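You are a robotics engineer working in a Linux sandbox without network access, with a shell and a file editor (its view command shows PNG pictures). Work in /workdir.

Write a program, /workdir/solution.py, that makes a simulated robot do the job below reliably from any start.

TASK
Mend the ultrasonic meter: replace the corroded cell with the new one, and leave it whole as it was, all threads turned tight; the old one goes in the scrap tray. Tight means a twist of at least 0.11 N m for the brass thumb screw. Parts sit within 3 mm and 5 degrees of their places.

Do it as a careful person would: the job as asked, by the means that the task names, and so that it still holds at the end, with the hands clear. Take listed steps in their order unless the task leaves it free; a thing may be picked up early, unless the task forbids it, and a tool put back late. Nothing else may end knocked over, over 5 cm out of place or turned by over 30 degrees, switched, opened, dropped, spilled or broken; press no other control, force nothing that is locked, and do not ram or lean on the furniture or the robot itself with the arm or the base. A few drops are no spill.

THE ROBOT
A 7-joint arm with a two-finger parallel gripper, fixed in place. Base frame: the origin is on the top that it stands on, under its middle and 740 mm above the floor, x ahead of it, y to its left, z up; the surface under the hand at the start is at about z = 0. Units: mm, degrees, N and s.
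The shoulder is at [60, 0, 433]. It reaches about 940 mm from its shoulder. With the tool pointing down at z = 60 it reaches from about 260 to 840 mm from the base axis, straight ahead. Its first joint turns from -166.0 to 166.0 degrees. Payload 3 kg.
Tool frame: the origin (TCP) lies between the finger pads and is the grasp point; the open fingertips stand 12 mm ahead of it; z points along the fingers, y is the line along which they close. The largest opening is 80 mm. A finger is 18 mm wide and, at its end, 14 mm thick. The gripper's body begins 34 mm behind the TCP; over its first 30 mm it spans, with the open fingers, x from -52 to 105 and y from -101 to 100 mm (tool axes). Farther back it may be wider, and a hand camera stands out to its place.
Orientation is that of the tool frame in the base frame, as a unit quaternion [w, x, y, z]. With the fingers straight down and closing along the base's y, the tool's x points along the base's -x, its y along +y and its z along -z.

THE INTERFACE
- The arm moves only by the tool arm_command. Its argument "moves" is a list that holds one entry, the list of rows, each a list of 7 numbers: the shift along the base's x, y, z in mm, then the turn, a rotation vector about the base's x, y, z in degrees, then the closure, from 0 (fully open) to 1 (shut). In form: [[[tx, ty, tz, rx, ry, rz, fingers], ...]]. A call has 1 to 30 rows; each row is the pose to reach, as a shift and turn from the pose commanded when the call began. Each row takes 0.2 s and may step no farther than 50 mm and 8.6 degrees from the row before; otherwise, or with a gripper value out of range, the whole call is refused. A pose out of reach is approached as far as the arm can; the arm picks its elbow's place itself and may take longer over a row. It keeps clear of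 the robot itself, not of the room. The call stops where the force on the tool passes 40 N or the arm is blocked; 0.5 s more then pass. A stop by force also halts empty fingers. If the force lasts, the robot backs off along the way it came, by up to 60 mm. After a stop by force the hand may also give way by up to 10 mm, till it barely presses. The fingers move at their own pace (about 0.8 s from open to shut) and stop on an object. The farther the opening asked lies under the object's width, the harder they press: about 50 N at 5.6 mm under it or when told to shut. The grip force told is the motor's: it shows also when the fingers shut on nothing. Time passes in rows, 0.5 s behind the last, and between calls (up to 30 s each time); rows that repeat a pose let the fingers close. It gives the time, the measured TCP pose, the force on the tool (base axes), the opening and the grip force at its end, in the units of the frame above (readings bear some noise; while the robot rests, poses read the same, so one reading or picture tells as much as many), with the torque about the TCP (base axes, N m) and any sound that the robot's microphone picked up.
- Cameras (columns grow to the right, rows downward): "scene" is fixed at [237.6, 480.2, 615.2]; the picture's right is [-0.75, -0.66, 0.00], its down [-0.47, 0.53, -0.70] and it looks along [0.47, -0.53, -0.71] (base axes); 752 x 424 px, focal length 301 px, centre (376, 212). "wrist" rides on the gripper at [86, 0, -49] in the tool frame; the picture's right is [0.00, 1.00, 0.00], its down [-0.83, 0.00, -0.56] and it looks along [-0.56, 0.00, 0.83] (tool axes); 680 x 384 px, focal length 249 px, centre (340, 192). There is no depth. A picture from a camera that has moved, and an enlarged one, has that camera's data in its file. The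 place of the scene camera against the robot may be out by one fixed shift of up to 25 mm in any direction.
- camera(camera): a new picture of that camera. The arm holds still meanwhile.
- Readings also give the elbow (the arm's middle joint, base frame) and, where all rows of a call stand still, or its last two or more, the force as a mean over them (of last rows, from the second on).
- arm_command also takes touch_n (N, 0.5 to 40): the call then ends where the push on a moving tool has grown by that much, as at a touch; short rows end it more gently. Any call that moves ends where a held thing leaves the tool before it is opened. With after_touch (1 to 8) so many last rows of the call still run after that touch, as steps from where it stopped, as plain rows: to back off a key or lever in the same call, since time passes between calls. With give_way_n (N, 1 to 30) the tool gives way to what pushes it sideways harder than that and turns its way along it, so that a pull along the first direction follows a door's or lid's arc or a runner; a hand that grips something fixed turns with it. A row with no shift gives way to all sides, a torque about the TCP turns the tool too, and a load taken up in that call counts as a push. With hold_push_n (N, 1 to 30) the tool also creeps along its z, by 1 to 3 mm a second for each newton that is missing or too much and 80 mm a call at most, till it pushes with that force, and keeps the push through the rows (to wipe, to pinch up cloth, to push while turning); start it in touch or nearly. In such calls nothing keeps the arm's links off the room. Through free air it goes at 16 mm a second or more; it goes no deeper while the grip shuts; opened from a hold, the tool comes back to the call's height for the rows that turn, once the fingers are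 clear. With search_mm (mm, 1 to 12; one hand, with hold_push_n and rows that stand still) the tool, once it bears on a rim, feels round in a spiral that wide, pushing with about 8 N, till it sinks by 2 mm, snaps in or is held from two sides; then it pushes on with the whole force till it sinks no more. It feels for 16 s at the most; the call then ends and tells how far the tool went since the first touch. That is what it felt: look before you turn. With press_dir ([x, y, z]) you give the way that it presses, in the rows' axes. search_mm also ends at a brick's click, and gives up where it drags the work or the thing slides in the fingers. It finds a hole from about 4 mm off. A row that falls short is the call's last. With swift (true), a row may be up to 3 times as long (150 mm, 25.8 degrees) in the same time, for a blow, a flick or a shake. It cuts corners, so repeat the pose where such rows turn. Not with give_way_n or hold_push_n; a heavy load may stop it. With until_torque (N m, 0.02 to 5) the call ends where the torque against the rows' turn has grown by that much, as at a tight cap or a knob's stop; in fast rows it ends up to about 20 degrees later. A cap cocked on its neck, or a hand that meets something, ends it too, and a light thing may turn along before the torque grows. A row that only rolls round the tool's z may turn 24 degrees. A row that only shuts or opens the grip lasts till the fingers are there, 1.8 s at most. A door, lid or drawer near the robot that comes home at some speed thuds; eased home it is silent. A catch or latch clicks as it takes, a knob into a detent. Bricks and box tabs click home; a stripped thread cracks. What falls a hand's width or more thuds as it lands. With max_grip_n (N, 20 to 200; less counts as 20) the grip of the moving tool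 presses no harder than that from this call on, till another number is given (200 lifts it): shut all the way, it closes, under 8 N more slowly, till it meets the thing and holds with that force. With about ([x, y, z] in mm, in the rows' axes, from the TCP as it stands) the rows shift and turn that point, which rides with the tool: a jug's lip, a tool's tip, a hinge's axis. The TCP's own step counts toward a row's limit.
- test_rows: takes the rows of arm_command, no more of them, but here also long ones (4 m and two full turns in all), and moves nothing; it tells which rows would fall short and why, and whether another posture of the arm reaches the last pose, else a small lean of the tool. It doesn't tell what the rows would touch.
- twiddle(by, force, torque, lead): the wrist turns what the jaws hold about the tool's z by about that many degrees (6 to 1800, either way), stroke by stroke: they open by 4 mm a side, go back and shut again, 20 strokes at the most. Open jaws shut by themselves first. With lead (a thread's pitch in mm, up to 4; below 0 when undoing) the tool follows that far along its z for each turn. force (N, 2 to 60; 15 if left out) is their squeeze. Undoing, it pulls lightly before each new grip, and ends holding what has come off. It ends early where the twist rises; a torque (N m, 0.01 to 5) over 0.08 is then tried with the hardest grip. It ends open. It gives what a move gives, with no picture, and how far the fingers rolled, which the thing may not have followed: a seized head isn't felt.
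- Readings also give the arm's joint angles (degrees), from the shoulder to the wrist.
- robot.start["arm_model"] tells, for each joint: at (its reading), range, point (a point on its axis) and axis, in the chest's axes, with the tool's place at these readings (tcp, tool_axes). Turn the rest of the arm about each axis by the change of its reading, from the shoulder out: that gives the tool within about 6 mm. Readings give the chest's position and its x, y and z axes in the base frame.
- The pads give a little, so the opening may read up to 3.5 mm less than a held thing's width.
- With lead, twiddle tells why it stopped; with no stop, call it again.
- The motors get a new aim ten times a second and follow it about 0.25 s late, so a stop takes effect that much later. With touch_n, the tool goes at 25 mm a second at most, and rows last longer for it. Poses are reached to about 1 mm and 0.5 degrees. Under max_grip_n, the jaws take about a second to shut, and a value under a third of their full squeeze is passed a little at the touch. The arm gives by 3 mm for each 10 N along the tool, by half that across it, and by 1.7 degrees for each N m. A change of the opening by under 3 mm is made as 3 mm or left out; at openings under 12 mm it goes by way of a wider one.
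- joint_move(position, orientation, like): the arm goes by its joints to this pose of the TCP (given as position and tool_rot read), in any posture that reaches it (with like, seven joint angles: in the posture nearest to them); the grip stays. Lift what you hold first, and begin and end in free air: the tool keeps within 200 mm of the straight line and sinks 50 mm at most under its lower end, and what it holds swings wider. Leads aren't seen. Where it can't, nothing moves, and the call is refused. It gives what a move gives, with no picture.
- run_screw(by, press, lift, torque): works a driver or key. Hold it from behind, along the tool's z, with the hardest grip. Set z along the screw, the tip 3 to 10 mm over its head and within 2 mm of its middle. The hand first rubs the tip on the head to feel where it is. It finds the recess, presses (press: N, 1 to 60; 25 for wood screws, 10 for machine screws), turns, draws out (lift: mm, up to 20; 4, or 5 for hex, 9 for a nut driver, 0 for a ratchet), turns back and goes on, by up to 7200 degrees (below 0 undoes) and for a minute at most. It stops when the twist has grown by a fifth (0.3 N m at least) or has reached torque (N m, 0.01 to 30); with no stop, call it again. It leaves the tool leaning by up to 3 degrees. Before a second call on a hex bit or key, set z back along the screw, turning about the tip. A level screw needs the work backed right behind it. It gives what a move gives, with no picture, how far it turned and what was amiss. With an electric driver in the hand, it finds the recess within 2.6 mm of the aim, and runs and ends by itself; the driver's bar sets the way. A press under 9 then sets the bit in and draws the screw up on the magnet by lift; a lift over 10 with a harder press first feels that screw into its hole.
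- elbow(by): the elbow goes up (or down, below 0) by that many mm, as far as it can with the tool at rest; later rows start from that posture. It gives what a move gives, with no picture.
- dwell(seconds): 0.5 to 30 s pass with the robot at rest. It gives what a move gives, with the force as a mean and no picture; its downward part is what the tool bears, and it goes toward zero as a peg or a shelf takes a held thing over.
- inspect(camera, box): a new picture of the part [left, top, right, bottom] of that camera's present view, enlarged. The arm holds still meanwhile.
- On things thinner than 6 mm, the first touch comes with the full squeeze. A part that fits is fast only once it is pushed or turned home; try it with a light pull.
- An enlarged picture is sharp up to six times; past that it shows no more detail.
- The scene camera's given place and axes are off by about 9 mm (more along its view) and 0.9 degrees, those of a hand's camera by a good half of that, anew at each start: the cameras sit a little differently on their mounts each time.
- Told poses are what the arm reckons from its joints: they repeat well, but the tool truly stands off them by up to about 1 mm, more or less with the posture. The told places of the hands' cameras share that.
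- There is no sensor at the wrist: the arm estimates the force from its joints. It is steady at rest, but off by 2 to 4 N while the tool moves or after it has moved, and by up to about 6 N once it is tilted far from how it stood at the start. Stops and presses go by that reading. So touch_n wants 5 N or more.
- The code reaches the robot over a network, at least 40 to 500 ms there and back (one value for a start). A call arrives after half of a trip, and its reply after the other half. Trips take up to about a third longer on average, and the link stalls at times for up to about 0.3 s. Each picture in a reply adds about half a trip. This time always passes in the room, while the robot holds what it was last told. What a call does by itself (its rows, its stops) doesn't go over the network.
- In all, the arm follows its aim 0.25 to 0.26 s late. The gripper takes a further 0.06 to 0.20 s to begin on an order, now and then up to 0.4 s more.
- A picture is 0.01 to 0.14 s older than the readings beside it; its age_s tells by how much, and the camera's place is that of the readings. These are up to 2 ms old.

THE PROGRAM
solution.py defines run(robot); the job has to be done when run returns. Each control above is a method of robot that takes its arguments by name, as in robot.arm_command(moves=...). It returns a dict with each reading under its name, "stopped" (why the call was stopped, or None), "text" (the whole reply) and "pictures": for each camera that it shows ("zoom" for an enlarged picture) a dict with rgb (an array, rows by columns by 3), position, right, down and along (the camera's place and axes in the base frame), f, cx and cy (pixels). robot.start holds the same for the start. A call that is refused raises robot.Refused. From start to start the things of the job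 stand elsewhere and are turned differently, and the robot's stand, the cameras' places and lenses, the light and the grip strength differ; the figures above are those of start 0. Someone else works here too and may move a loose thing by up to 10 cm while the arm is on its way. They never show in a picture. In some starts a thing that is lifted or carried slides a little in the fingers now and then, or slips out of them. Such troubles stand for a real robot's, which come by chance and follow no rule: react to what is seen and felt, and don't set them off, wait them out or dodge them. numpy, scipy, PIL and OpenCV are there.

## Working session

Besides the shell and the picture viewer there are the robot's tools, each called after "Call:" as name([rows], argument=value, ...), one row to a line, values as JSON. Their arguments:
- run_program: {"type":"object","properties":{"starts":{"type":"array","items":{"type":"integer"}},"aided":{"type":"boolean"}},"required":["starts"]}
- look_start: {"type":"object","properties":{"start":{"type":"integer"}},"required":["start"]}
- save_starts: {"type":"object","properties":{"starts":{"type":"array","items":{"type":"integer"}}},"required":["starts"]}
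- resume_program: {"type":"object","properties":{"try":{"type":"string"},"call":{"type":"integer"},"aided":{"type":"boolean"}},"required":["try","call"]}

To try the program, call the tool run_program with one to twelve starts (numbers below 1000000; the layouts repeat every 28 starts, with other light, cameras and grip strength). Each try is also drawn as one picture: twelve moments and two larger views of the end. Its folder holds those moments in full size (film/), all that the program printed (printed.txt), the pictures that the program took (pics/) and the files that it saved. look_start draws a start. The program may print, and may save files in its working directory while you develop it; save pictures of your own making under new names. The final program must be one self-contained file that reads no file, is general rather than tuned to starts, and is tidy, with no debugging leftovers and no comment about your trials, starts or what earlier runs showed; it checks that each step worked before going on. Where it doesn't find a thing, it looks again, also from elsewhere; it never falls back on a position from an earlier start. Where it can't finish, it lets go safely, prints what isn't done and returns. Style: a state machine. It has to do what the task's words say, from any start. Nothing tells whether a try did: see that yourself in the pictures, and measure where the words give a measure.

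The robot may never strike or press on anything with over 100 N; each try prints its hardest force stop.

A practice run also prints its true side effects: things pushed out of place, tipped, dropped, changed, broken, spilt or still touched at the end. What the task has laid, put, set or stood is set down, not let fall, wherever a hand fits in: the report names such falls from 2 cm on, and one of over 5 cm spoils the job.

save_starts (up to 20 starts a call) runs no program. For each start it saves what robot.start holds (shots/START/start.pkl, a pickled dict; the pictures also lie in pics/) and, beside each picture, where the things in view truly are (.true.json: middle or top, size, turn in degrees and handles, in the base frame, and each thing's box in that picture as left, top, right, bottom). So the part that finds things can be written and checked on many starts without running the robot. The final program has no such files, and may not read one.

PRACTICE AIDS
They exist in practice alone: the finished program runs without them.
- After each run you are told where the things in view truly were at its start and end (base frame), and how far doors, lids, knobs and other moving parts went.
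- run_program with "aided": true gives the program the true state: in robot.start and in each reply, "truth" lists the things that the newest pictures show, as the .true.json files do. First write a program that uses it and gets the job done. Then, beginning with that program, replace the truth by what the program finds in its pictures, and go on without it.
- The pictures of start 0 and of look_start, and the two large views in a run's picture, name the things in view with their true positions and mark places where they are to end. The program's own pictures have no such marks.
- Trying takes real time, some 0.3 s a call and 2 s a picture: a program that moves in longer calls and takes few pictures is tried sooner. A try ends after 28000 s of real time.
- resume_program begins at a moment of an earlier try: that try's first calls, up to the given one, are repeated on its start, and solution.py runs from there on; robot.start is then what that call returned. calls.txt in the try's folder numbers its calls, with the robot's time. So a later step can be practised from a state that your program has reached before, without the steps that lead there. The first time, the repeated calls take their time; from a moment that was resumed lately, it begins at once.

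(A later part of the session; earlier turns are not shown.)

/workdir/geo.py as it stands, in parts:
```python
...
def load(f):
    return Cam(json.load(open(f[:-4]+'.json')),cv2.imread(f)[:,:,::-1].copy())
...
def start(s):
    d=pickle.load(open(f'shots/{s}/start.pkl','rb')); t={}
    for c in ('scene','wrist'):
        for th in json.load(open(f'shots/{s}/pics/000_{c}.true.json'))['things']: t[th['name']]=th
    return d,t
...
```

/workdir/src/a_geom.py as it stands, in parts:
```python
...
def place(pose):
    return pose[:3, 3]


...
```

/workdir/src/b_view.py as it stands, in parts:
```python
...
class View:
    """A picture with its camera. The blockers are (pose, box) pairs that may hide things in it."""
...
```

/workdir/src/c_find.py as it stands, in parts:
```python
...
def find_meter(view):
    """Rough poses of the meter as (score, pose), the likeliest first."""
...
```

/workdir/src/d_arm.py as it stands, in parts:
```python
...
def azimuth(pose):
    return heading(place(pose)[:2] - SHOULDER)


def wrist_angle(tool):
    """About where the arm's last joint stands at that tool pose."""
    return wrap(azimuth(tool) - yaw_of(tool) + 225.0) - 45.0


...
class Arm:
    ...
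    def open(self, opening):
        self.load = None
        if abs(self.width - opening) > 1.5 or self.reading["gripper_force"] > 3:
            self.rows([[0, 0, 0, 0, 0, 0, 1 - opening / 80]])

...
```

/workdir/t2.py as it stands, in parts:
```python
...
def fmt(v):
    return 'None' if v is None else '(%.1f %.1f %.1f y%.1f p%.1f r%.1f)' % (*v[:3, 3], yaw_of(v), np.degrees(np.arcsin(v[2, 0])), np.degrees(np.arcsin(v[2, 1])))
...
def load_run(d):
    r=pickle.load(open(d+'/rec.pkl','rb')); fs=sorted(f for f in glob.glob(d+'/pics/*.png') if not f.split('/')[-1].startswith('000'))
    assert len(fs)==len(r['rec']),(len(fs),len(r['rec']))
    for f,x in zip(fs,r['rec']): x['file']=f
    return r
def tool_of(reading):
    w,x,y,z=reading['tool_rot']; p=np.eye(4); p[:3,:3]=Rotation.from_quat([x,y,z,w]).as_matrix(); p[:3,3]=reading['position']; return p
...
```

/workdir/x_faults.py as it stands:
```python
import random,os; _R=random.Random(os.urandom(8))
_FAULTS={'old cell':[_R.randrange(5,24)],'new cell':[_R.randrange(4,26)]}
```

Call:
run_program(starts=[28,29,30,31,32,33,34,37,55,38,40,41], aided=true)

```text
start 28: the program ran to its end; ended at 352 s after 204 calls; force stops 0; side effects: sv cell old was dropped, not set down; picture: runs/038_start28/film.png
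truly, at the start (base frame, mm): white battery cover middle [540.0, 192.0, 92.0], turned 180.0 degrees; new cell middle [378.0, 320.0, 9.0], turned -49.0 degrees; brass thumb screw middle [584.0, 192.0, 97.0], turned -180.0 degrees; brass thumb screw middle [496.0, 192.0, 97.0], turned -180.0 degrees; scrap tray top [770.0, 70.0, 4.0], turned 0.0 degrees
truly, at the end (base frame, mm): white battery cover middle [540.0, 135.0, 98.0], turned -180.0 degrees; new cell middle [378.0, 320.0, 9.0], turned -49.0 degrees; brass thumb screw middle [585.0, 135.0, 108.0], turned 12.0 degrees; brass thumb screw middle [496.0, 134.0, 108.0], turned 14.0 degrees; corroded cell middle [873.0, 386.0, 9.0], turned -157.0 degrees; scrap tray top [770.0, 70.0, 4.0], turned 0.0 degrees; scrap tray middle [770.0, 70.0, 15.0], turned 180.0 degrees
Stopped: the step fetch_cell failed again and again. Not done: the old cell is not in the scrap tray; the new cell is not in the meter; the cover is not on the meter; the thumb screws are not tight.
L S u u fC pC pull bin [drop old cell] !Dropped(old cell) BACK fc fc fc fc fc fc fc fc fc fc fc fc fc fc fc fc fc fc fc fc fc fc fc fc

start 29: the program ran to its end; ended at 334 s after 184 calls; force stops 0; side effects: none; picture: runs/038_start29/film.png
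truly, at the start (base frame, mm): white battery cover middle [540.0, 292.0, 92.0], turned 180.0 degrees; new cell middle [358.0, 452.0, 9.0], turned 149.0 degrees; brass thumb screw middle [584.0, 292.0, 97.0], turned -180.0 degrees; brass thumb screw middle [496.0, 292.0, 97.0], turned -180.0 degrees; scrap tray top [770.0, 170.0, 4.0], turned 0.0 degrees
truly, at the end (base frame, mm): white battery cover middle [540.0, 292.0, 92.0], turned 180.0 degrees; brass thumb screw middle [584.0, 292.0, 101.0], turned 15.0 degrees; brass thumb screw middle [496.0, 292.0, 101.0], turned 14.0 degrees; corroded cell middle [777.0, 168.0, 13.0], turned 2.0 degrees; scrap tray top [774.0, 168.0, 4.0], turned 1.0 degrees; scrap tray middle [774.0, 168.0, 15.0], turned -179.0 degrees; leaflet middle [514.0, -52.0, 133.0], turned -176.0 degrees
L S u u fC pC pull bin [drop old cell] !Dropped(old cell) BACK fc bin ct fc ins [drop new cell] !Dropped(new cell) BACK fc ins cc fC sC s W

start 30: the program ran to its end; ended at 615 s after 227 calls; force stops 0; side effects: sv cell old was dropped, not set down; picture: runs/038_start30/film.png
truly, at the start (base frame, mm): white battery cover middle [540.0, 292.0, 92.0], turned 180.0 degrees; new cell middle [341.0, 415.0, 9.0], turned -106.0 degrees; brass thumb screw middle [584.0, 292.0, 97.0], turned -180.0 degrees; brass thumb screw middle [496.0, 292.0, 97.0], turned -180.0 degrees; scrap tray top [770.0, 170.0, 4.0], turned 0.0 degrees
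truly, at the end (base frame, mm): white battery cover middle [540.0, 236.0, 98.0], turned -180.0 degrees; new cell middle [341.0, 415.0, 9.0], turned -106.0 degrees; brass thumb screw middle [584.0, 236.0, 108.0], turned 13.0 degrees; brass thumb screw middle [496.0, 236.0, 108.0], turned 13.0 degrees; corroded cell middle [730.0, 138.0, 13.0], turned -8.0 degrees; scrap tray top [770.0, 171.0, 4.0], turned 0.0 degrees; scrap tray middle [770.0, 171.0, 15.0], turned 180.0 degrees; leaflet middle [508.0, -28.0, 133.0], turned -172.0 degrees
Stopped: the step back_off failed again and again. Not done: the old cell is not in the scrap tray; the new cell is not in the meter; the cover is not on the meter; the thumb screws are not tight.
L S u u fC pC pull bin [drop old cell] !Dropped(old cell) BACK fc !Blocked(the fingers find no room at the old cell) BACK fc !Blocked(the fingers find no room at the old cell) BACK fc !Blocked(the fingers find no room at the old cell) BACK fc !Blocked(the fingers find no room at the old cell) BACK fc !Blocked(the fingers find no room at the old cell) BACK fc !Blocked(the fingers find no room at the old cell) BACK fc !Blocked(the fingers find no room at the old cell) BACK fc !Blocked(the fingers find no room at the old cell) BACK fc !Blocked(the fingers find no room at the old cell) BACK fc !Blocked(the fingers find no room at the old cell) BACK fc !Blocked(the fingers find no room at the old cell) BACK fc !Blocked(the fingers find no room at the old cell) BACK fc !Blocked(the fingers find no room at the old cell) BACK fc !Blocked(the fingers find no room at the old cell) BACK fc !Blocked(the fingers find no room at the old cell) BACK fc !Blocked(the fingers find no room at the old cell) BACK fc !Blocked(the fingers find no room at the old cell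) BACK fc !Blocked(the fingers find no room at the old cell) BACK fc !Blocked(the fingers find no room at the old cell) BACK fc !Blocked(the fingers find no room at the old cell) BACK fc !Blocked(the fingers find no room at the old cell) BACK fc !Blocked(the fingers find no room at the old cell) BACK fc !Blocked(the fingers find no room at the old cell) BACK fc !Blocked(the fingers find no room at the old cell)

start 31: the program ran to its end; ended at 337 s after 183 calls; force stops 0; side effects: none; picture: runs/038_start31/film.png
truly, at the start (base frame, mm): white battery cover middle [490.0, 192.0, 92.0], turned 180.0 degrees; new cell middle [326.0, 258.0, 9.0], turned 14.0 degrees; brass thumb screw middle [534.0, 192.0, 97.0], turned -180.0 degrees; brass thumb screw middle [446.0, 192.0, 97.0], turned -180.0 degrees; scrap tray top [720.0, 70.0, 4.0], turned 0.0 degrees; leaflet middle [439.0, -116.0, 133.0], turned -175.0 degrees; scrap tray middle [720.0, 70.0, 15.0], turned 180.0 degrees
truly, at the end (base frame, mm): white battery cover middle [491.0, 192.0, 92.0], turned -180.0 degrees; brass thumb screw middle [534.0, 192.0, 101.0], turned 15.0 degrees; brass thumb screw middle [446.0, 192.0, 101.0], turned 16.0 degrees; corroded cell middle [721.0, 69.0, 13.0], turned -180.0 degrees; scrap tray top [720.0, 70.0, 4.0], turned 0.0 degrees; leaflet middle [439.0, -116.0, 133.0], turned -175.0 degrees; scrap tray middle [720.0, 70.0, 15.0], turned -180.0 degrees
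L S u u fC pC pull [drop old cell] !Dropped(old cell) BACK fc bin ct fc ins [drop new cell] !Dropped(new cell) BACK fc ins cc fC sC s W

start 32: the program ran to its end; ended at 363 s after 191 calls; force stops 0; side effects: none; picture: runs/038_start32/film.png
truly, at the start (base frame, mm): white battery cover middle [458.0, 235.0, 92.0], turned -135.0 degrees; new cell middle [250.0, 278.0, 9.0], turned 114.0 degrees; brass thumb screw middle [489.0, 266.0, 97.0], turned -135.0 degrees; brass thumb screw middle [427.0, 204.0, 97.0], turned -135.0 degrees; scrap tray top [707.0, 311.0, 4.0], turned 45.0 degrees
truly, at the end (base frame, mm): white battery cover middle [458.0, 234.0, 92.0], turned -135.0 degrees; brass thumb screw middle [489.0, 266.0, 101.0], turned 60.0 degrees; brass thumb screw middle [427.0, 204.0, 101.0], turned 60.0 degrees; corroded cell middle [708.0, 310.0, 13.0], turned 45.0 degrees; scrap tray top [707.0, 311.0, 4.0], turned 45.0 degrees; scrap tray middle [707.0, 311.0, 15.0], turned -135.0 degrees; leaflet middle [703.0, 11.0, 133.0], turned -139.0 degrees
L S u u fC pC pull bin [drop old cell] !Dropped(old cell) BACK fc bin ct fc ins [drop new cell] !Dropped(new cell) BACK fc ins cc fC sC s W

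start 33: the program ran to its end; ended at 308 s after 147 calls; force stops 0; side effects: sv cell old was dropped, not set down; picture: runs/038_start33/film.png
truly, at the start (base frame, mm): white battery cover middle [440.0, 292.0, 92.0], turned 180.0 degrees; new cell middle [250.0, 325.0, 11.0], turned -118.0 degrees; brass thumb screw middle [484.0, 292.0, 97.0], turned -180.0 degrees; brass thumb screw middle [396.0, 292.0, 97.0], turned -180.0 degrees; scrap tray top [670.0, 170.0, 4.0], turned 0.0 degrees; leaflet middle [507.0, -43.0, 133.0], turned -177.0 degrees; scrap tray middle [670.0, 170.0, 15.0], turned 180.0 degrees
truly, at the end (base frame, mm): white battery cover middle [441.0, 237.0, 98.0], turned -179.0 degrees; new cell middle [250.0, 325.0, 11.0], turned -118.0 degrees; brass thumb screw middle [485.0, 237.0, 108.0], turned 42.0 degrees; brass thumb screw middle [396.0, 236.0, 108.0], turned 14.0 degrees; corroded cell middle [640.0, 230.0, 13.0], turned -180.0 degrees; scrap tray top [650.0, 192.0, 4.0], turned 0.0 degrees; scrap tray middle [650.0, 192.0, 15.0], turned 180.0 degrees; leaflet middle [507.0, -43.0, 133.0], turned -177.0 degrees
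Stopped: the scrap tray was not found. Not done: the old cell is not in the scrap tray; the new cell is not in the meter; the cover is not on the meter; the thumb screws are not tight.
L S u u fC pC pull bin [drop old cell] !Dropped(old cell) BACK fc bin bin !Unfinished(the scrap tray was not found) BACK lay_cell_down

start 34: the program ran to its end; ended at 25 s after 37 calls; force stops 0; side effects: none; picture: runs/038_start34/film.png
truly, at the start (base frame, mm): white battery cover middle [105.0, 588.0, 92.0], turned -135.0 degrees; new cell middle [3.0, 472.0, 13.0], turned 16.0 degrees; brass thumb screw middle [136.0, 619.0, 97.0], turned -135.0 degrees; brass thumb screw middle [74.0, 557.0, 97.0], turned -135.0 degrees; scrap tray top [354.0, 664.0, 4.0], turned 45.0 degrees
truly, at the end (base frame, mm): white battery cover middle [105.0, 588.0, 92.0], turned -135.0 degrees; new cell middle [3.0, 472.0, 13.0], turned 16.0 degrees; brass thumb screw middle [136.0, 619.0, 97.0], turned -135.0 degrees; brass thumb screw middle [74.0, 557.0, 97.0], turned -135.0 degrees; scrap tray top [354.0, 664.0, 4.0], turned 45.0 degrees
Stopped: the step locate_meter failed again and again. Not done: the old cell is not in the scrap tray; the new cell is not in the meter.
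L S !Refused(row 1 steps farther than a row can; nothing moved) BACK L S !Refused(row 1 steps farther than a row can; nothing moved) BACK L S !Refused(the rows must be a list of 1 to 30 entries) BACK

start 37: the program ran to its end; ended at 368 s after 184 calls; force stops 0; side effects: none; picture: runs/038_start37/film.png
truly, at the start (base frame, mm): white battery cover middle [490.0, 292.0, 92.0], turned 180.0 degrees; new cell middle [310.0, 410.0, 9.0], turned -10.0 degrees; brass thumb screw middle [534.0, 292.0, 97.0], turned -180.0 degrees; brass thumb screw middle [446.0, 292.0, 97.0], turned -180.0 degrees; scrap tray top [720.0, 170.0, 4.0], turned 0.0 degrees; leaflet middle [448.0, -46.0, 133.0], turned -177.0 degrees; scrap tray middle [720.0, 170.0, 15.0], turned 180.0 degrees
truly, at the end (base frame, mm): white battery cover middle [490.0, 292.0, 92.0], turned -180.0 degrees; brass thumb screw middle [534.0, 292.0, 101.0], turned 14.0 degrees; brass thumb screw middle [446.0, 292.0, 101.0], turned 16.0 degrees; corroded cell middle [723.0, 166.0, 13.0], turned 179.0 degrees; scrap tray top [720.0, 170.0, 4.0], turned 0.0 degrees; scrap tray middle [720.0, 170.0, 15.0], turned -180.0 degrees; leaflet middle [448.0, -46.0, 133.0], turned -177.0 degrees
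L S u u fC pC pull bin [drop old cell] !Dropped(old cell) BACK fc bin ct fc ins [drop new cell] !Dropped(new cell) BACK fc ins cc fC sC s W

start 55: the program ran to its end; ended at 754 s after 342 calls; force stops 0; side effects: none; picture: runs/038_start55/film.png
truly, at the start (base frame, mm): white battery cover middle [540.0, 242.0, 92.0], turned 180.0 degrees; new cell middle [386.0, 216.0, 12.0], turned 95.0 degrees; brass thumb screw middle [584.0, 242.0, 97.0], turned -180.0 degrees; brass thumb screw middle [496.0, 242.0, 97.0], turned -180.0 degrees; scrap tray top [770.0, 120.0, 4.0], turned 0.0 degrees
truly, at the end (base frame, mm): white battery cover middle [545.0, 133.0, 26.0], turned -167.0 degrees; new cell middle [386.0, 216.0, 12.0], turned 95.0 degrees; brass thumb screw middle [589.0, 138.0, 22.0], turned 24.0 degrees; corroded cell middle [576.0, 213.0, 93.0], turned 163.0 degrees; scrap tray top [770.0, 120.0, 4.0], turned 0.0 degrees; scrap tray middle [770.0, 120.0, 15.0], turned 180.0 degrees; leaflet middle [590.0, -79.0, 133.0], turned -174.0 degrees
Stopped: the step fetch_cell failed again and again. Not done: the old cell is not in the scrap tray; the new cell is not in the meter; the cover is not on the meter; the thumb screws are not tight.
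L S u u fC pC pull bin [drop old cell] !Dropped(old cell) BACK fc fc fc fc fc fc fc fc fc fc fc fc fc fc fc fc fc fc fc fc fc fc fc fc

start 38: the program ran to its end; ended at 445 s after 262 calls; force stops 0; side effects: none; picture: runs/038_start38/film.png
truly, at the start (base frame, mm): white battery cover middle [490.0, 342.0, 92.0], turned 180.0 degrees; new cell middle [331.0, 400.0, 9.0], turned -146.0 degrees; brass thumb screw middle [534.0, 342.0, 97.0], turned -180.0 degrees; brass thumb screw middle [446.0, 342.0, 97.0], turned -180.0 degrees; scrap tray top [720.0, 220.0, 4.0], turned 0.0 degrees; leaflet middle [616.0, 12.0, 133.0], turned 177.0 degrees
truly, at the end (base frame, mm): white battery cover middle [490.0, 342.0, 92.0], turned -180.0 degrees; brass thumb screw middle [534.0, 342.0, 101.0], turned 14.0 degrees; brass thumb screw middle [446.0, 342.0, 101.0], turned 13.0 degrees; corroded cell middle [720.0, 220.0, 13.0], turned 179.0 degrees; scrap tray top [720.0, 220.0, 4.0], turned 0.0 degrees; scrap tray middle [720.0, 220.0, 15.0], turned 180.0 degrees; leaflet middle [616.0, 12.0, 133.0], turned 177.0 degrees
L S u u fC pC pull bin [drop old cell] !Dropped(old cell) BACK fc bin ct fc ins [drop new cell] !Dropped(new cell) BACK fc fc fc fc fc fc fc fc fc fc fc fc fc fc fc fc fc fc fc ins cc fC sC s W

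start 40: the program ran to its end; ended at 381 s after 190 calls; force stops 0; side effects: sv cell old was dropped, not set down; picture: runs/038_start40/film.png
truly, at the start (base frame, mm): white battery cover middle [588.0, -104.0, 92.0], turned 135.0 degrees; new cell middle [507.0, 23.0, 11.0], turned 6.0 degrees; brass thumb screw middle [619.0, -136.0, 97.0], turned 135.0 degrees; brass thumb screw middle [557.0, -73.0, 97.0], turned 135.0 degrees; scrap tray top [665.0, -353.0, 4.0], turned -45.0 degrees
truly, at the end (base frame, mm): white battery cover middle [589.0, -104.0, 92.0], turned 135.0 degrees; brass thumb screw middle [619.0, -136.0, 101.0], turned -33.0 degrees; brass thumb screw middle [557.0, -73.0, 101.0], turned -31.0 degrees; corroded cell middle [664.0, -352.0, 13.0], turned 135.0 degrees; scrap tray top [665.0, -353.0, 4.0], turned -45.0 degrees; scrap tray middle [665.0, -353.0, 15.0], turned 135.0 degrees; leaflet middle [441.0, -408.0, 133.0], turned 128.0 degrees
L S u u fC pC pull bin [drop old cell] !Dropped(old cell) BACK fc bin ct fc ins [drop new cell] !Dropped(new cell) BACK fc fc ins cc fC sC s W

start 41: the program ran to its end; ended at 565 s after 227 calls; force stops 0; side effects: sv cell old was dropped, not set down; picture: runs/038_start41/film.png
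truly, at the start (base frame, mm): white battery cover middle [458.0, 305.0, 92.0], turned -135.0 degrees; new cell middle [284.0, 197.0, 9.0], turned 94.0 degrees; brass thumb screw middle [489.0, 336.0, 97.0], turned -135.0 degrees; brass thumb screw middle [427.0, 274.0, 97.0], turned -135.0 degrees; scrap tray top [707.0, 382.0, 4.0], turned 45.0 degrees; leaflet middle [581.0, 24.0, 133.0], turned -127.0 degrees; scrap tray middle [707.0, 382.0, 15.0], turned -135.0 degrees
truly, at the end (base frame, mm): white battery cover middle [498.0, 265.0, 98.0], turned -135.0 degrees; new cell middle [284.0, 197.0, 9.0], turned 94.0 degrees; brass thumb screw middle [530.0, 297.0, 108.0], turned 60.0 degrees; brass thumb screw middle [467.0, 234.0, 108.0], turned 62.0 degrees; corroded cell middle [674.0, 376.0, 13.0], turned -135.0 degrees; scrap tray top [707.0, 382.0, 4.0], turned 45.0 degrees; scrap tray middle [707.0, 382.0, 15.0], turned -135.0 degrees; leaflet middle [581.0, 24.0, 133.0], turned -127.0 degrees
Stopped: the step back_off failed again and again. Not done: the old cell is not in the scrap tray; the new cell is not in the meter; the cover is not on the meter; the thumb screws are not tight.
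L S u u fC pC pull bin [drop old cell] !Dropped(old cell) BACK fc !Blocked(the fingers find no room at the old cell) BACK fc !Blocked(the fingers find no room at the old cell) BACK fc !Blocked(the fingers find no room at the old cell) BACK fc !Blocked(the fingers find no room at the old cell) BACK fc !Blocked(the fingers find no room at the old cell) BACK fc !Blocked(the fingers find no room at the old cell) BACK fc !Blocked(the fingers find no room at the old cell) BACK fc !Blocked(the fingers find no room at the old cell) BACK fc !Blocked(the fingers find no room at the old cell) BACK fc !Blocked(the fingers find no room at the old cell) BACK fc !Blocked(the fingers find no room at the old cell) BACK fc !Blocked(the fingers find no room at the old cell) BACK fc !Blocked(the fingers find no room at the old cell) BACK fc !Blocked(the fingers find no room at the old cell) BACK fc !Blocked(the fingers find no room at the old cell) BACK fc !Blocked(the fingers find no room at the old cell) BACK fc !Blocked(the fingers find no room at the old cell) BACK fc !Blocked(the fingers find no room at the old cell) BACK fc !Blocked(the fingers find no room at the old cell) BACK fc !Blocked(the fingers find no room at the old cell) BACK fc !Blocked(the fingers find no room at the old cell) BACK fc !Blocked(the fingers find no room at the old cell) BACK fc !Blocked(the fingers find no room at the old cell) BACK fc !Blocked(the fingers find no room at the old cell)
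```

```bash
cd /workdir; cut -c1-250 runs/038_start34/log.txt; cat runs/038_start34/calls.txt | cut -c1-200 | head -40
```

```text
   0.0 == locate_meter (call 0)
   4.9 == survey (call 5)
       !! Refused ('row 1 steps farther than a row can; nothing moved',) at ['survey:1178', 'travel:1080', 'move:894', 'follow:886', 'rows:866', 'call:1641', 'call:67', '_answer:53']
   8.5 == back_off (call 10)
   9.7 == locate_meter (call 11)
  12.6 == survey (call 16)
       !! Refused ('row 1 steps farther than a row can; nothing moved',) at ['survey:1178', 'travel:1080', 'move:894', 'follow:886', 'rows:866', 'call:1641', 'call:67', '_answer:53']
  15.6 == back_off (call 21)
  16.7 == locate_meter (call 22)
  19.6 == survey (call 27)
       !! Refused ('the rows must be a list of 1 to 30 entries',) at ['survey:1178', 'travel:1080', 'move:894', 'follow:886', 'rows:866', 'call:1641', 'call:67', '_answer:53']
  22.7 == back_off (call 32)
  24.8 end meter=(100.0 586.0 0.0 y-135.0 p0.0 r0.0)   TRUE ery cover [105.0, 588.0, 92.0] y-135.0 t0
1 1.1 s arm_command
2 3.9 s arm_command
3 4.0 s camera
4 4.9 s arm_command
5 5.0 s camera
6 6.0 s arm_command
7 6.1 s camera
8 7.0 s arm_command
9 7.1 s camera
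10 8.5 s arm_command
11 9.7 s arm_command
12 10.7 s arm_command
13 11.5 s arm_command
14 11.6 s camera
15 12.6 s arm_command
16 12.7 s camera
17 13.6 s arm_command
18 13.7 s camera
19 14.6 s arm_command
20 14.7 s camera
21 15.6 s arm_command
22 16.7 s arm_command
23 17.8 s arm_command
24 18.6 s arm_command
25 18.7 s camera
26 19.6 s arm_command
27 19.7 s camera
28 20.7 s arm_command
29 20.8 s camera
30 21.7 s arm_command
31 21.8 s camera
32 22.7 s arm_command
33 23.8 s arm_command
34 24.8 s arm_command
```

```bash
cd /workdir && python3 - <<'EOF'
from t2 import *
r=load_run('runs/038_start34')
for x in r['rec'][:8]:
    t=tool_of(x['reading']); print(x['n'],fmt(t),wrist_angle(t),x['reading']['joint angles'])
EOF
cat runs/038_start34/pics/000_wrist.json | head -30; ls runs/038_start34
```

```text
3 (-56.6 541.6 385.4 y-137.2 p0.3 r0.2) 59.33360969977491 [-5.2, -79.2, 75.3, 114.6, 74.2, 98.7, 14.8]
5 (-56.7 541.5 385.3 y-137.4 p0.2 r0.2) 59.60132444390399 [-5.2, -79.2, 75.3, 114.6, 74.1, 98.7, 15.0]
7 (-56.7 541.5 385.4 y-137.4 p0.2 r0.2) 59.60132444390399 [-5.2, -79.2, 75.3, 114.6, 74.1, 98.7, 15.0]
9 (-56.8 541.5 385.3 y-137.4 p0.2 r0.2) 59.611435371121615 [-5.2, -79.2, 75.3, 114.6, 74.1, 98.7, 15.0]
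14 (-49.9 543.7 383.3 y-128.4 p-0.1 r0.2) 49.83555145475475 [-7.4, -84.9, 72.9, 114.6, 78.2, 103.2, 4.3]
16 (-49.9 543.7 383.3 y-128.4 p-0.1 r0.2) 49.83555145475475 [-7.4, -84.9, 72.9, 114.6, 78.2, 103.2, 4.3]
18 (-49.9 543.7 383.3 y-128.4 p-0.1 r0.2) 49.83555145475475 [-7.4, -84.9, 72.9, 114.6, 78.2, 103.2, 4.3]
20 (-49.9 543.7 383.3 y-128.4 p-0.1 r0.2) 49.83555145475475 [-7.4, -84.9, 72.9, 114.6, 78.2, 103.2, 4.3]
{"position": [-341.1, 498.8, 439.8], "right": [-0.0014, 1.0, 0.0012], "down": [0.8272, 0.0005, 0.562], "along": [0.562, 0.0018, -0.8272], "f": 249.1, "cx": 340.0, "cy": 192.0, "age_s": 0.037}calls.txt
film
film.png
log.txt
pics
printed.txt
rec.pkl
solution.py
```

```bash
cd /workdir && ls shots | sort -n | tr '\n' ' '; python3 - <<'EOF'
import pickle,glob
for s in sorted(int(p.split('/')[1]) for p in glob.glob('shots/*/start.pkl')):
    d=pickle.load(open(f'shots/{s}/start.pkl','rb')); print(s,d['position'],d['tool_rot'],d['joint angles'],d['elbow'])
EOF
```

```text
0 1 2 3 4 5 6 7 8 9 10 11 12 13 14 15 16 17 18 19 20 21 22 23 24 25 26 27 0 [469.2, -121.8, 335.0] [-0.001, 0.0, 1.0, 0.0] [11.4, -14.1, -28.4, 148.0, -9.5, 44.9, -9.5] [60.9, -40.0, 757.2]
1 [466.0, 88.4, 301.6] [0.0, 0.0, 1.0, 0.0] [10.4, -10.3, 1.9, 152.0, 0.6, 38.3, 11.9] [83.9, 7.0, 758.9]
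2 [309.7, 360.7, 331.1] [0.0, 0.0, 1.0, 0.0] [52.5, -10.2, 2.8, 146.4, 0.7, 43.8, 54.7] [71.9, 23.1, 758.9]
3 [486.1, 277.7, 314.3] [0.001, 0.0, 1.0, 0.0] [33.1, 2.8, 0.0, 134.0, 0.0, 43.1, 33.1] [141.9, 53.0, 745.3]
4 [510.3, 229.7, 299.1] [0.0, 0.0, 1.0, 0.0] [26.5, 4.0, 0.5, 135.2, -0.1, 40.8, 27.1] [153.0, 46.9, 742.8]
5 [147.3, 464.3, 372.5] [0.0, 0.0, 1.0, -0.001] [76.6, -8.6, 2.8, 137.6, 0.5, 51.0, 79.0] [63.9, 34.0, 757.9]
6 [408.1, 358.2, 389.3] [0.0, 0.0, 1.0, 0.0] [44.3, -5.4, 1.6, 131.5, 0.2, 54.0, 45.7] [96.0, 37.9, 755.0]
7 [103.8, 412.3, 281.5] [0.0, 0.0, 1.0, 0.0] [76.7, -7.6, 7.5, 152.8, 1.8, 34.7, 82.8] [59.1, 40.0, 757.1]
8 [464.8, -281.8, 332.9] [0.0, -0.001, 1.0, 0.0] [-34.8, -1.5, 0.0, 136.2, 0.0, 45.3, -34.9] [121.1, -42.0, 750.9]
9 [257.2, 461.4, 389.9] [0.0, 0.0, 1.0, -0.001] [63.7, -5.0, 3.1, 130.9, 0.4, 54.2, 66.6] [80.1, 50.8, 755.1]
10 [489.1, 39.3, 338.1] [0.001, 0.0, 1.0, 0.0] [3.5, -12.2, 1.8, 147.4, 0.5, 44.7, 4.9] [73.0, 2.8, 759.1]
11 [253.3, 400.7, 330.7] [0.0, -0.001, 1.0, 0.0] [61.0, -9.1, 3.2, 145.3, 0.7, 43.8, 63.6] [70.9, 30.1, 758.0]
12 [307.0, -462.9, 288.1] [0.001, -0.001, 1.0, 0.0] [-60.3, 7.9, -1.6, 131.8, 0.5, 40.2, -62.3] [120.0, -110.1, 734.8]
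13 [458.9, 321.2, 344.4] [0.0, 0.001, 1.0, 0.001] [38.3, 0.3, 0.6, 132.0, 0.0, 47.7, 38.9] [126.0, 52.9, 749.1]
14 [14.7, 414.9, 360.8] [-0.001, -0.001, 1.0, 0.001] [62.0, -20.5, 34.3, 148.1, 15.0, 50.0, 84.6] [-3.0, -18.9, 753.0]
15 [283.6, 385.7, 360.3] [0.0, 0.0, 1.0, 0.0] [58.7, -11.9, 1.2, 143.3, 0.3, 48.6, 59.7] [67.0, 14.0, 759.2]
16 [423.6, 236.0, 384.0] [0.0, 0.0, 1.0, 0.0] [30.9, -16.3, 2.1, 143.8, 0.7, 52.4, 32.4] [50.0, -2.1, 758.8]
17 [136.3, 380.4, 345.8] [0.0, 0.0, 1.0, 0.0] [77.3, -20.8, 1.3, 154.4, 0.6, 46.4, 78.1] [50.0, -33.9, 757.9]
18 [475.5, 295.3, 297.5] [0.0, 0.0, 1.0, 0.0] [35.1, 4.7, 0.3, 134.4, 0.0, 40.9, 35.4] [148.0, 62.9, 740.8]
19 [443.9, 214.8, 357.2] [0.0, -0.004, 1.0, 0.0] [27.1, -12.7, 2.1, 144.6, 0.6, 48.1, 28.4] [68.1, 7.8, 758.8]
20 [489.0, -73.3, 376.5] [0.0, 0.0, 1.0, 0.0] [-8.0, -15.3, -1.6, 144.0, -0.5, 51.3, -9.3] [55.9, -2.0, 759.9]
21 [513.3, 176.4, 335.8] [0.0, 0.0, 1.0, 0.0] [19.1, -2.9, 2.1, 137.3, 0.2, 45.6, 21.1] [122.1, 25.0, 752.9]
22 [229.8, -487.3, 363.5] [0.001, 0.001, 1.0, -0.001] [-70.4, -0.7, -0.4, 130.1, 0.0, 50.5, -70.7] [86.0, -74.0, 749.9]
23 [61.6, 433.1, 347.2] [0.0, 0.0, 1.0, 0.0] [61.9, -14.5, 28.0, 146.3, 9.3, 46.8, 82.8] [22.0, 11.1, 756.9]
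24 [240.9, 483.7, 314.7] [0.0, 0.0, 1.0, 0.0] [68.1, 3.9, 1.5, 132.5, -0.1, 43.6, 69.6] [97.3, 97.0, 742.9]
25 [233.4, 429.9, 338.1] [0.0, 0.0, 1.0, 0.0] [64.4, -6.8, 3.6, 141.5, 0.7, 45.4, 67.6] [74.0, 41.8, 757.0]
26 [386.7, -276.0, 355.7] [0.0, -0.001, 1.0, 0.0] [-39.8, -14.7, -0.4, 146.8, -0.2, 47.8, -40.2] [60.1, 0.1, 760.0]
27 [484.6, -26.0, 283.2] [0.0, -0.001, 1.0, 0.0] [12.5, -6.4, -16.4, 150.9, -3.1, 35.3, -1.4] [106.8, -13.0, 756.0]
```

View /workdir/runs/038_start34/film.png

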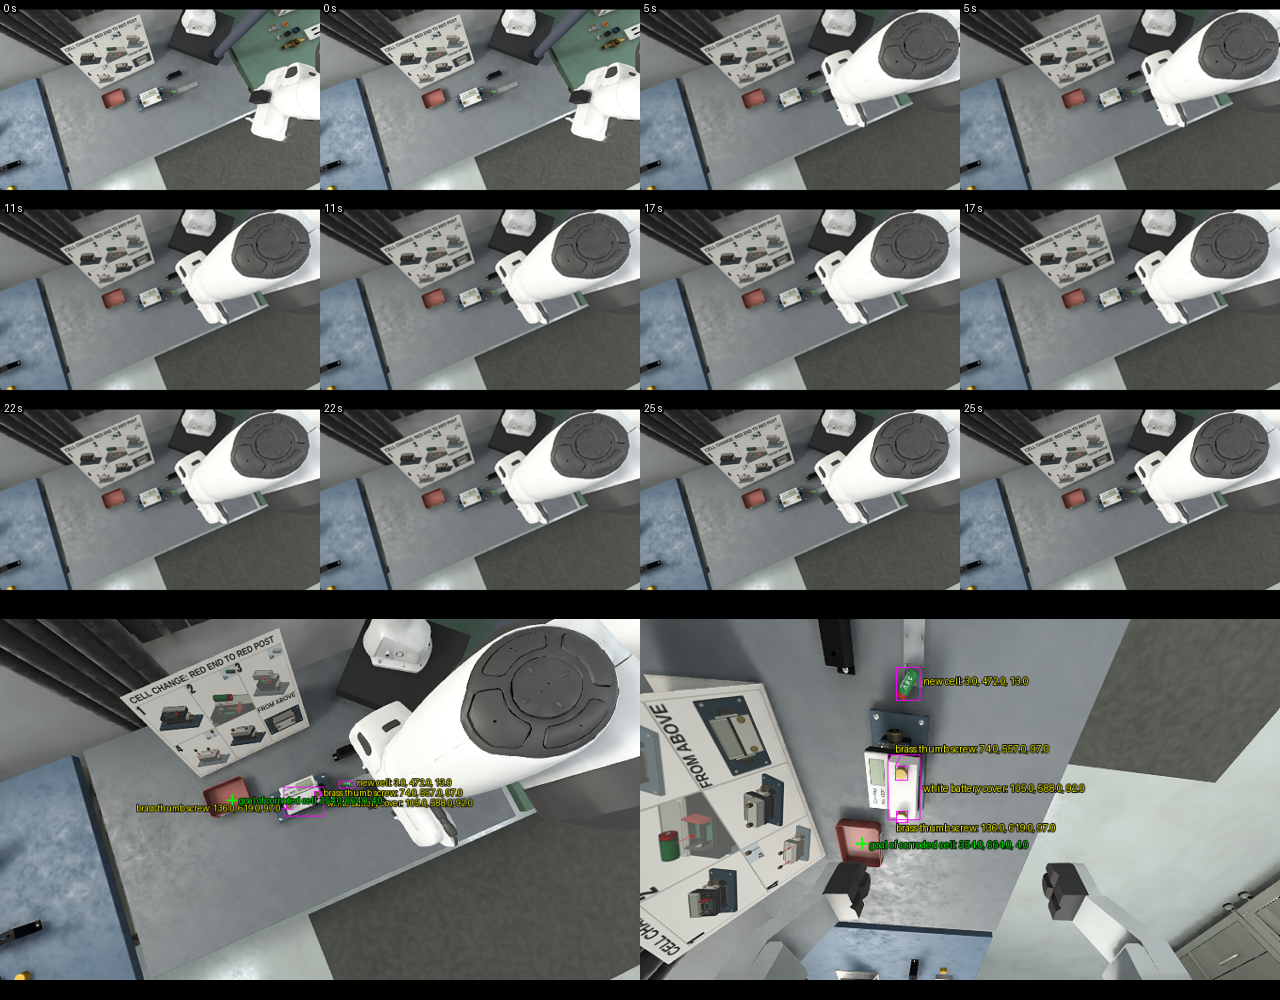

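Call:
save_starts(starts=[34,62,90,118,35,63,91,119,39,67,42,70,43,71,45,73,46,50,51,52])

```text
shots/34: start.pkl, pics/000_scene.true.json, pics/000_wrist.true.json
shots/62: start.pkl, pics/000_scene.true.json, pics/000_wrist.true.json
shots/90: start.pkl, pics/000_scene.true.json, pics/000_wrist.true.json
shots/118: start.pkl, pics/000_scene.true.json, pics/000_wrist.true.json
shots/35: start.pkl, pics/000_scene.true.json, pics/000_wrist.true.json
shots/63: start.pkl, pics/000_scene.true.json, pics/000_wrist.true.json
shots/91: start.pkl, pics/000_scene.true.json, pics/000_wrist.true.json
shots/119: start.pkl, pics/000_scene.true.json, pics/000_wrist.true.json
shots/39: start.pkl, pics/000_scene.true.json, pics/000_wrist.true.json
shots/67: start.pkl, pics/000_scene.true.json, pics/000_wrist.true.json
shots/42: start.pkl, pics/000_scene.true.json, pics/000_wrist.true.json
shots/70: start.pkl, pics/000_scene.true.json, pics/000_wrist.true.json
shots/43: start.pkl, pics/000_scene.true.json, pics/000_wrist.true.json
shots/71: start.pkl, pics/000_scene.true.json, pics/000_wrist.true.json
shots/45: start.pkl, pics/000_scene.true.json, pics/000_wrist.true.json
shots/73: start.pkl, pics/000_scene.true.json, pics/000_wrist.true.json
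shots/46: start.pkl, pics/000_scene.true.json, pics/000_wrist.true.json
shots/50: start.pkl, pics/000_scene.true.json, pics/000_wrist.true.json
shots/51: start.pkl, pics/000_scene.true.json, pics/000_wrist.true.json
shots/52: start.pkl, pics/000_scene.true.json, pics/000_wrist.true.json
```

Call:
save_starts(starts=[78,79,80,106,107,108,98,99,101,102,95,123,126,127,129,130,134,135,136,146])

```text
shots/78: start.pkl, pics/000_scene.true.json, pics/000_wrist.true.json
shots/79: start.pkl, pics/000_scene.true.json, pics/000_wrist.true.json
shots/80: start.pkl, pics/000_scene.true.json, pics/000_wrist.true.json
shots/106: start.pkl, pics/000_scene.true.json, pics/000_wrist.true.json
shots/107: start.pkl, pics/000_scene.true.json, pics/000_wrist.true.json
shots/108: start.pkl, pics/000_scene.true.json, pics/000_wrist.true.json
shots/98: start.pkl, pics/000_scene.true.json, pics/000_wrist.true.json
shots/99: start.pkl, pics/000_scene.true.json, pics/000_wrist.true.json
shots/101: start.pkl, pics/000_scene.true.json, pics/000_wrist.true.json
shots/102: start.pkl, pics/000_scene.true.json, pics/000_wrist.true.json
shots/95: start.pkl, pics/000_scene.true.json, pics/000_wrist.true.json
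shots/123: start.pkl, pics/000_scene.true.json, pics/000_wrist.true.json
shots/126: start.pkl, pics/000_scene.true.json, pics/000_wrist.true.json
shots/127: start.pkl, pics/000_scene.true.json, pics/000_wrist.true.json
shots/129: start.pkl, pics/000_scene.true.json, pics/000_wrist.true.json
shots/130: start.pkl, pics/000_scene.true.json, pics/000_wrist.true.json
shots/134: start.pkl, pics/000_scene.true.json, pics/000_wrist.true.json
shots/135: start.pkl, pics/000_scene.true.json, pics/000_wrist.true.json
shots/136: start.pkl, pics/000_scene.true.json, pics/000_wrist.true.json
shots/146: start.pkl, pics/000_scene.true.json, pics/000_wrist.true.json
```

```bash
cd /workdir && cat > t13.py <<'EOF'
from t2 import *
for s in sorted((int(p.split('/')[1]) for p in glob.glob('shots/*/start.pkl')),key=lambda s:(s%28,s)):
    if s<28 and len(sys.argv)<2: continue
    d=pickle.load(open(f'shots/{s}/start.pkl','rb')); t=tool_of(d)
    tr=None
    for c in ('scene','wrist'):
        j=json.load(open(f'shots/{s}/pics/000_{c}.true.json'))
        for q in (j if isinstance(j,list) else j.get('things',j)):
            if 'cover' in q['name']: tr=q
    hits=[(round(sc,2),k,[round(v) for v in place(p)[:2]]) for k,pc in d['pictures'].items() for sc,p in find_meter(View(pc))[:2] if sc>0.75]
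    print(s,s%28,[round(v) for v in d['position']],'az %.0f w %.0f'%(azimuth(t),wrist_angle(t)),[round(v) for v in d['joint angles']],[round(v) for v in d['elbow']],tr and tr['centre'][:2],hits)
EOF
python3 t13.py; python3 -c "
import pickle;d=pickle.load(open('/workdir/shots/34/start.pkl','rb'));print(d['arm_model']);print(d['text'])"
```

```text
34 6 [-255, 498, 391] az 122 w 122 [13, -49, 92, 109, 51, 76, 90] [-191, 25, 640] [105.0, 588.0] [(1.27, 'scene', [131, 582]), (1.26, 'scene', [132, 581]), (1.16, 'wrist', [93, 587])]
62 6 [-52, 534, 361] az 102 w 102 [110, 4, -8, 124, 1, 52, 101] [35, 103, 742] [105.0, 588.0] [(1.25, 'scene', [112, 591]), (1.24, 'scene', [113, 593]), (0.93, 'wrist', [109, 588])]
90 6 [212, 399, 346] az 69 w 69 [47, -15, 23, 148, 8, 47, 63] [31, 16, 758] [105.0, 588.0] [(1.26, 'scene', [111, 589]), (1.25, 'scene', [111, 589]), (0.9, 'wrist', [104, 588])]
118 6 [-25, 527, 308] az 99 w 99 [123, 8, -24, 129, 5, 44, 96] [24, 117, 736] [105.0, 588.0] [(1.27, 'scene', [112, 589]), (1.27, 'scene', [114, 590]), (1.05, 'wrist', [108, 585])]
146 6 [-170, 444, 296] az 117 w 117 [123, 4, -6, 136, 0, 40, 117] [12, 89, 743] [105.0, 588.0] [(1.25, 'scene', [88, 584]), (1.24, 'scene', [85, 584])]
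35 7 [-84, 478, 374] az 107 w 107 [50, -8, 56, 132, 8, 52, 101] [11, 47, 752] [105.0, 588.0] [(1.17, 'scene', [110, 568]), (1.16, 'scene', [112, 569]), (1.23, 'wrist', [108, 592]), (1.22, 'wrist', [107, 593])]
63 7 [59, 495, 367] az 90 w 90 [72, -5, 18, 134, 2, 50, 89] [53, 58, 754] [105.0, 588.0] [(1.25, 'scene', [119, 597]), (1.25, 'scene', [118, 597]), (1.26, 'wrist', [110, 589]), (1.25, 'wrist', [111, 589])]
91 7 [402, 387, 384] az 49 w 48 [45, -2, 3, 129, 0, 54, 48] [106, 52, 752] [105.0, 588.0] [(1.26, 'scene', [102, 589]), (1.26, 'scene', [102, 590])]
119 7 [395, 281, 282] az 40 w 40 [26, -4, 14, 149, 2, 35, 39] [102, 43, 754] [105.0, 588.0] [(1.26, 'scene', [92, 605]), (1.25, 'scene', [93, 604])]
39 11 [73, 512, 352] az 89 w 89 [88, 0, 0, 132, 0, 49, 89] [62, 80, 750] [158.0, 490.0] [(1.2, 'scene', [148, 489]), (1.2, 'scene', [146, 488]), (1.26, 'wrist', [163, 485]), (1.25, 'wrist', [164, 485])]
67 11 [470, 304, 332] az 37 w 37 [36, 1, 0, 133, 0, 46, 36] [132, 53, 747] [158.0, 490.0] [(1.26, 'scene', [128, 506]), (1.26, 'scene', [128, 506])]
95 11 [-10, 464, 301] az 99 w 99 [81, -2, 17, 142, 1, 40, 98] [46, 72, 751] [158.0, 490.0] [(1.26, 'scene', [168, 483]), (1.25, 'scene', [168, 484]), (1.2, 'wrist', [162, 494]), (1.19, 'wrist', [159, 494])]
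123 11 [301, 377, 290] az 57 w 57 [55, -4, 2, 147, 0, 37, 57] [93, 53, 754] [158.0, 490.0] [(1.24, 'scene', [151, 500]), (1.24, 'scene', [152, 503])]
42 14 [158, 429, 329] az 77 w 77 [76, -10, 2, 146, 0, 43, 77] [65, 28, 758] [158.0, 490.0] [(1.19, 'scene', [153, 495]), (1.17, 'scene', [153, 492]), (1.26, 'wrist', [165, 491]), (1.25, 'wrist', [166, 492])]
70 14 [345, 378, 312] az 53 w 53 [52, -2, 1, 141, 0, 42, 53] [101, 55, 752] [158.0, 490.0] [(1.21, 'scene', [169, 478]), (1.2, 'scene', [171, 480])]
98 14 [154, 378, 363] az 76 w 76 [75, -22, 2, 153, 1, 50, 75] [46, -42, 757] [158.0, 490.0] [(1.25, 'scene', [153, 497]), (1.24, 'scene', [153, 498]), (1.24, 'wrist', [160, 489]), (1.24, 'wrist', [160, 487])]
126 14 [-31, 483, 356] az 101 w 101 [55, -6, 46, 135, 5, 49, 97] [27, 55, 753] [158.0, 490.0] [(1.26, 'scene', [147, 501]), (1.23, 'scene', [146, 501]), (1.22, 'wrist', [170, 489]), (1.21, 'wrist', [163, 492])]
43 15 [-71, 404, 309] az 108 w 108 [66, -13, 44, 150, 14, 41, 98] [3, 11, 754] [211.0, 482.0] [(1.27, 'scene', [215, 488]), (1.27, 'scene', [215, 488]), (1.21, 'wrist', [214, 480]), (1.21, 'wrist', [209, 479])]
71 15 [-146, 463, 305] az 114 w 114 [125, 4, -11, 135, 1, 42, 113] [15, 91, 743] [211.0, 482.0] [(1.27, 'scene', [203, 483]), (1.13, 'scene', [199, 481]), (1.22, 'wrist', [220, 478]), (1.21, 'wrist', [214, 483])]
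99 15 [-45, 428, 319] az 104 w 104 [57, -12, 47, 146, 13, 43, 94] [2, 23, 754] [211.0, 482.0] [(1.23, 'scene', [218, 511]), (1.09, 'scene', [214, 508]), (1.23, 'wrist', [209, 477]), (1.21, 'wrist', [202, 477])]
127 15 [258, 349, 336] az 60 w 60 [59, -17, 2, 153, 1, 45, 60] [50, -11, 759] [211.0, 482.0] [(1.28, 'scene', [232, 484]), (1.28, 'scene', [230, 487]), (1.27, 'wrist', [210, 478]), (1.27, 'wrist', [210, 478])]
45 17 [179, 509, 365] az 77 w 77 [77, 0, 0, 128, 0, 51, 77] [79, 82, 749] [320.0, 402.0] [(1.21, 'scene', [322, 429]), (1.2, 'scene', [322, 427]), (1.17, 'wrist', [327, 393]), (1.14, 'wrist', [329, 393])]
73 17 [337, 333, 290] az 50 w 50 [47, -6, 4, 149, 1, 37, 50] [90, 39, 756] [320.0, 402.0] [(1.24, 'scene', [308, 390]), (1.23, 'scene', [309, 390]), (1.25, 'wrist', [325, 399]), (1.21, 'wrist', [323, 397])]
101 17 [478, 266, 314] az 33 w 33 [32, 1, 1, 137, 0, 42, 32] [133, 46, 748] [320.0, 402.0] [(1.18, 'scene', [310, 413]), (1.18, 'scene', [310, 413])]
129 17 [368, 316, 282] az 46 w 46 [44, -3, 2, 148, 0, 35, 46] [104, 46, 753] [320.0, 402.0] [(1.27, 'scene', [311, 419]), (1.26, 'scene', [310, 423]), (1.28, 'wrist', [315, 405]), (1.25, 'wrist', [315, 404])]
46 18 [284, 400, 298] az 61 w 61 [59, -3, 2, 144, 0, 39, 61] [91, 57, 753] [208.0, 440.0] [(1.23, 'scene', [196, 439]), (1.23, 'scene', [195, 441]), (1.13, 'wrist', [215, 437]), (1.1, 'wrist', [215, 436])]
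102 18 [89, 377, 282] az 86 w 86 [73, -14, 14, 159, 6, 34, 81] [42, 7, 759] [208.0, 440.0] [(1.28, 'scene', [222, 416]), (1.27, 'scene', [221, 419]), (1.19, 'wrist', [205, 443]), (1.14, 'wrist', [207, 444])]
130 18 [80, 478, 283] az 88 w 87 [86, 2, 1, 141, 0, 37, 87] [64, 92, 746] [208.0, 440.0] [(1.24, 'scene', [203, 435]), (1.16, 'scene', [196, 436]), (1.19, 'wrist', [207, 441]), (1.19, 'wrist', [208, 439])]
50 22 [127, -398, 324] az -80 w -80 [-80, -16, 0, 153, 0, 42, -80] [59, 5, 760] [342.0, -540.0] [(1.26, 'scene', [359, -526]), (1.25, 'scene', [359, -527]), (1.18, 'wrist', [346, -545]), (1.17, 'wrist', [346, -545])]
78 22 [145, -452, 362] az -79 w -79 [-79, -10, 0, 141, 0, 49, -79] [65, -27, 758] [342.0, -540.0] [(1.24, 'scene', [345, -574]), (1.2, 'scene', [347, -573]), (1.12, 'wrist', [331, -540]), (1.12, 'wrist', [328, -539])]
106 22 [453, -162, 322] az -22 w -22 [19, -15, -42, 149, -14, 43, -12] [56, -60, 754] [342.0, -540.0] [(1.23, 'scene', [332, -560]), (1.19, 'scene', [333, -558])]
134 22 [400, -275, 363] az -39 w -39 [12, -21, -50, 144, -21, 52, -23] [9, -75, 747] [342.0, -540.0] [(1.22, 'scene', [344, -551]), (1.21, 'scene', [338, -551]), (1.24, 'wrist', [345, -539]), (1.19, 'wrist', [346, -538])]
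51 23 [484, -30, 292] az -4 w -4 [10, -8, -14, 151, -3, 37, -2] [100, -14, 757] [490.0, 342.0] [(1.24, 'scene', [476, 343]), (1.24, 'scene', [476, 346])]
79 23 [193, 464, 331] az 74 w 74 [72, -3, 2, 138, 0, 45, 74] [78, 64, 753] [490.0, 342.0] [(1.23, 'scene', [511, 363]), (1.22, 'scene', [511, 364])]
107 23 [195, 365, 304] az 70 w 70 [69, -15, 1, 156, 0, 39, 69] [58, -2, 760] [490.0, 342.0] [(1.23, 'scene', [494, 347]), (1.23, 'scene', [499, 348])]
135 23 [258, 412, 313] az 64 w 64 [61, -5, 4, 144, 0, 41, 64] [82, 50, 755] [490.0, 342.0] [(1.24, 'scene', [499, 342]), (1.23, 'scene', [499, 344]), (1.2, 'wrist', [486, 345]), (1.19, 'wrist', [485, 344])]
52 24 [518, 213, 354] az 25 w 25 [24, -2, 1, 133, 0, 49, 25] [126, 31, 751] [246.0, 518.0] [(1.28, 'scene', [239, 527]), (1.28, 'scene', [238, 528])]
80 24 [273, 421, 374] az 63 w 63 [60, -9, 3, 138, 0, 51, 63] [73, 31, 758] [246.0, 518.0] [(1.28, 'scene', [236, 547]), (1.28, 'scene', [237, 547]), (1.27, 'wrist', [245, 522]), (1.27, 'wrist', [246, 524])]
108 24 [301, 395, 300] az 59 w 59 [57, -3, 1, 143, 0, 39, 58] [95, 58, 752] [246.0, 518.0] [(1.28, 'scene', [245, 505]), (1.28, 'scene', [244, 504]), (1.27, 'wrist', [250, 518]), (1.25, 'wrist', [249, 519])]
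136 24 [-59, 425, 358] az 106 w 106 [61, -17, 44, 144, 16, 50, 94] [-9, -5, 752] [246.0, 518.0] [(1.19, 'scene', [252, 513]), (1.18, 'scene', [250, 514]), (1.15, 'wrist', [235, 525]), (1.13, 'wrist', [230, 518])]
{'at': [13.26, -48.67, 91.97, 109.05, 50.65, 76.1, 89.89], 'range': [[-164.0, 164.0], [-99.0, 99.0], [-164.0, 164.0], [6.0, 174.0], [-164.0, 164.0], [-33.0, 179.0], [-209.0, 119.0]], 'point': [[60.0, 0.0, 0.0], [60.0, 0.0, 0.0], [-170.9, -54.4, 208.7], [-191.7, 25.4, 206.6], [-255.1, 410.8, 165.3], [-255.1, 410.8, 165.3], [-255.1, 498.8, 58.3]], 'axis': [[0.0, 0.0, 1.0], [-0.2294, 0.9733, 0.0], [-0.7309, -0.1722, 0.6604], [-0.6346, -0.1849, -0.7504], [0.0009, 0.9708, -0.24], [-1.0, 0.001, 0.0004], [-0.0004, 0.0003, -1.0]], 'slides': [False, False, False, False, False, False, False], 'tcp': [-255.1, 498.8, -41.7], 'tool_axes': [[-1.0, -0.0008, 0.0004], [-0.0008, 1.0, 0.0003], [-0.0004, 0.0003, -1.0]]}
time: 0.0
position: [-254.6, 498.3, 391.3]
tool_rot: [0.0, 0.0, 1.0, 0.0]
wrist_force: [0.0, 0.0, 0.0]
wrist_torque: [0.0, 0.0, 0.0]
grip_width: 80.1
gripper_force: 0.1
joint angles: [13.3, -48.7, 92.0, 109.0, 50.6, 76.1, 89.9]
elbow: [-190.8, 24.9, 639.8]
chest position: [0.5, -0.4, 432.9]
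chest axes: [[1.0, -0.0002, 0.0], [0.0002, 1.0, 0.0], [0.0, 0.0, 1.0]]
```

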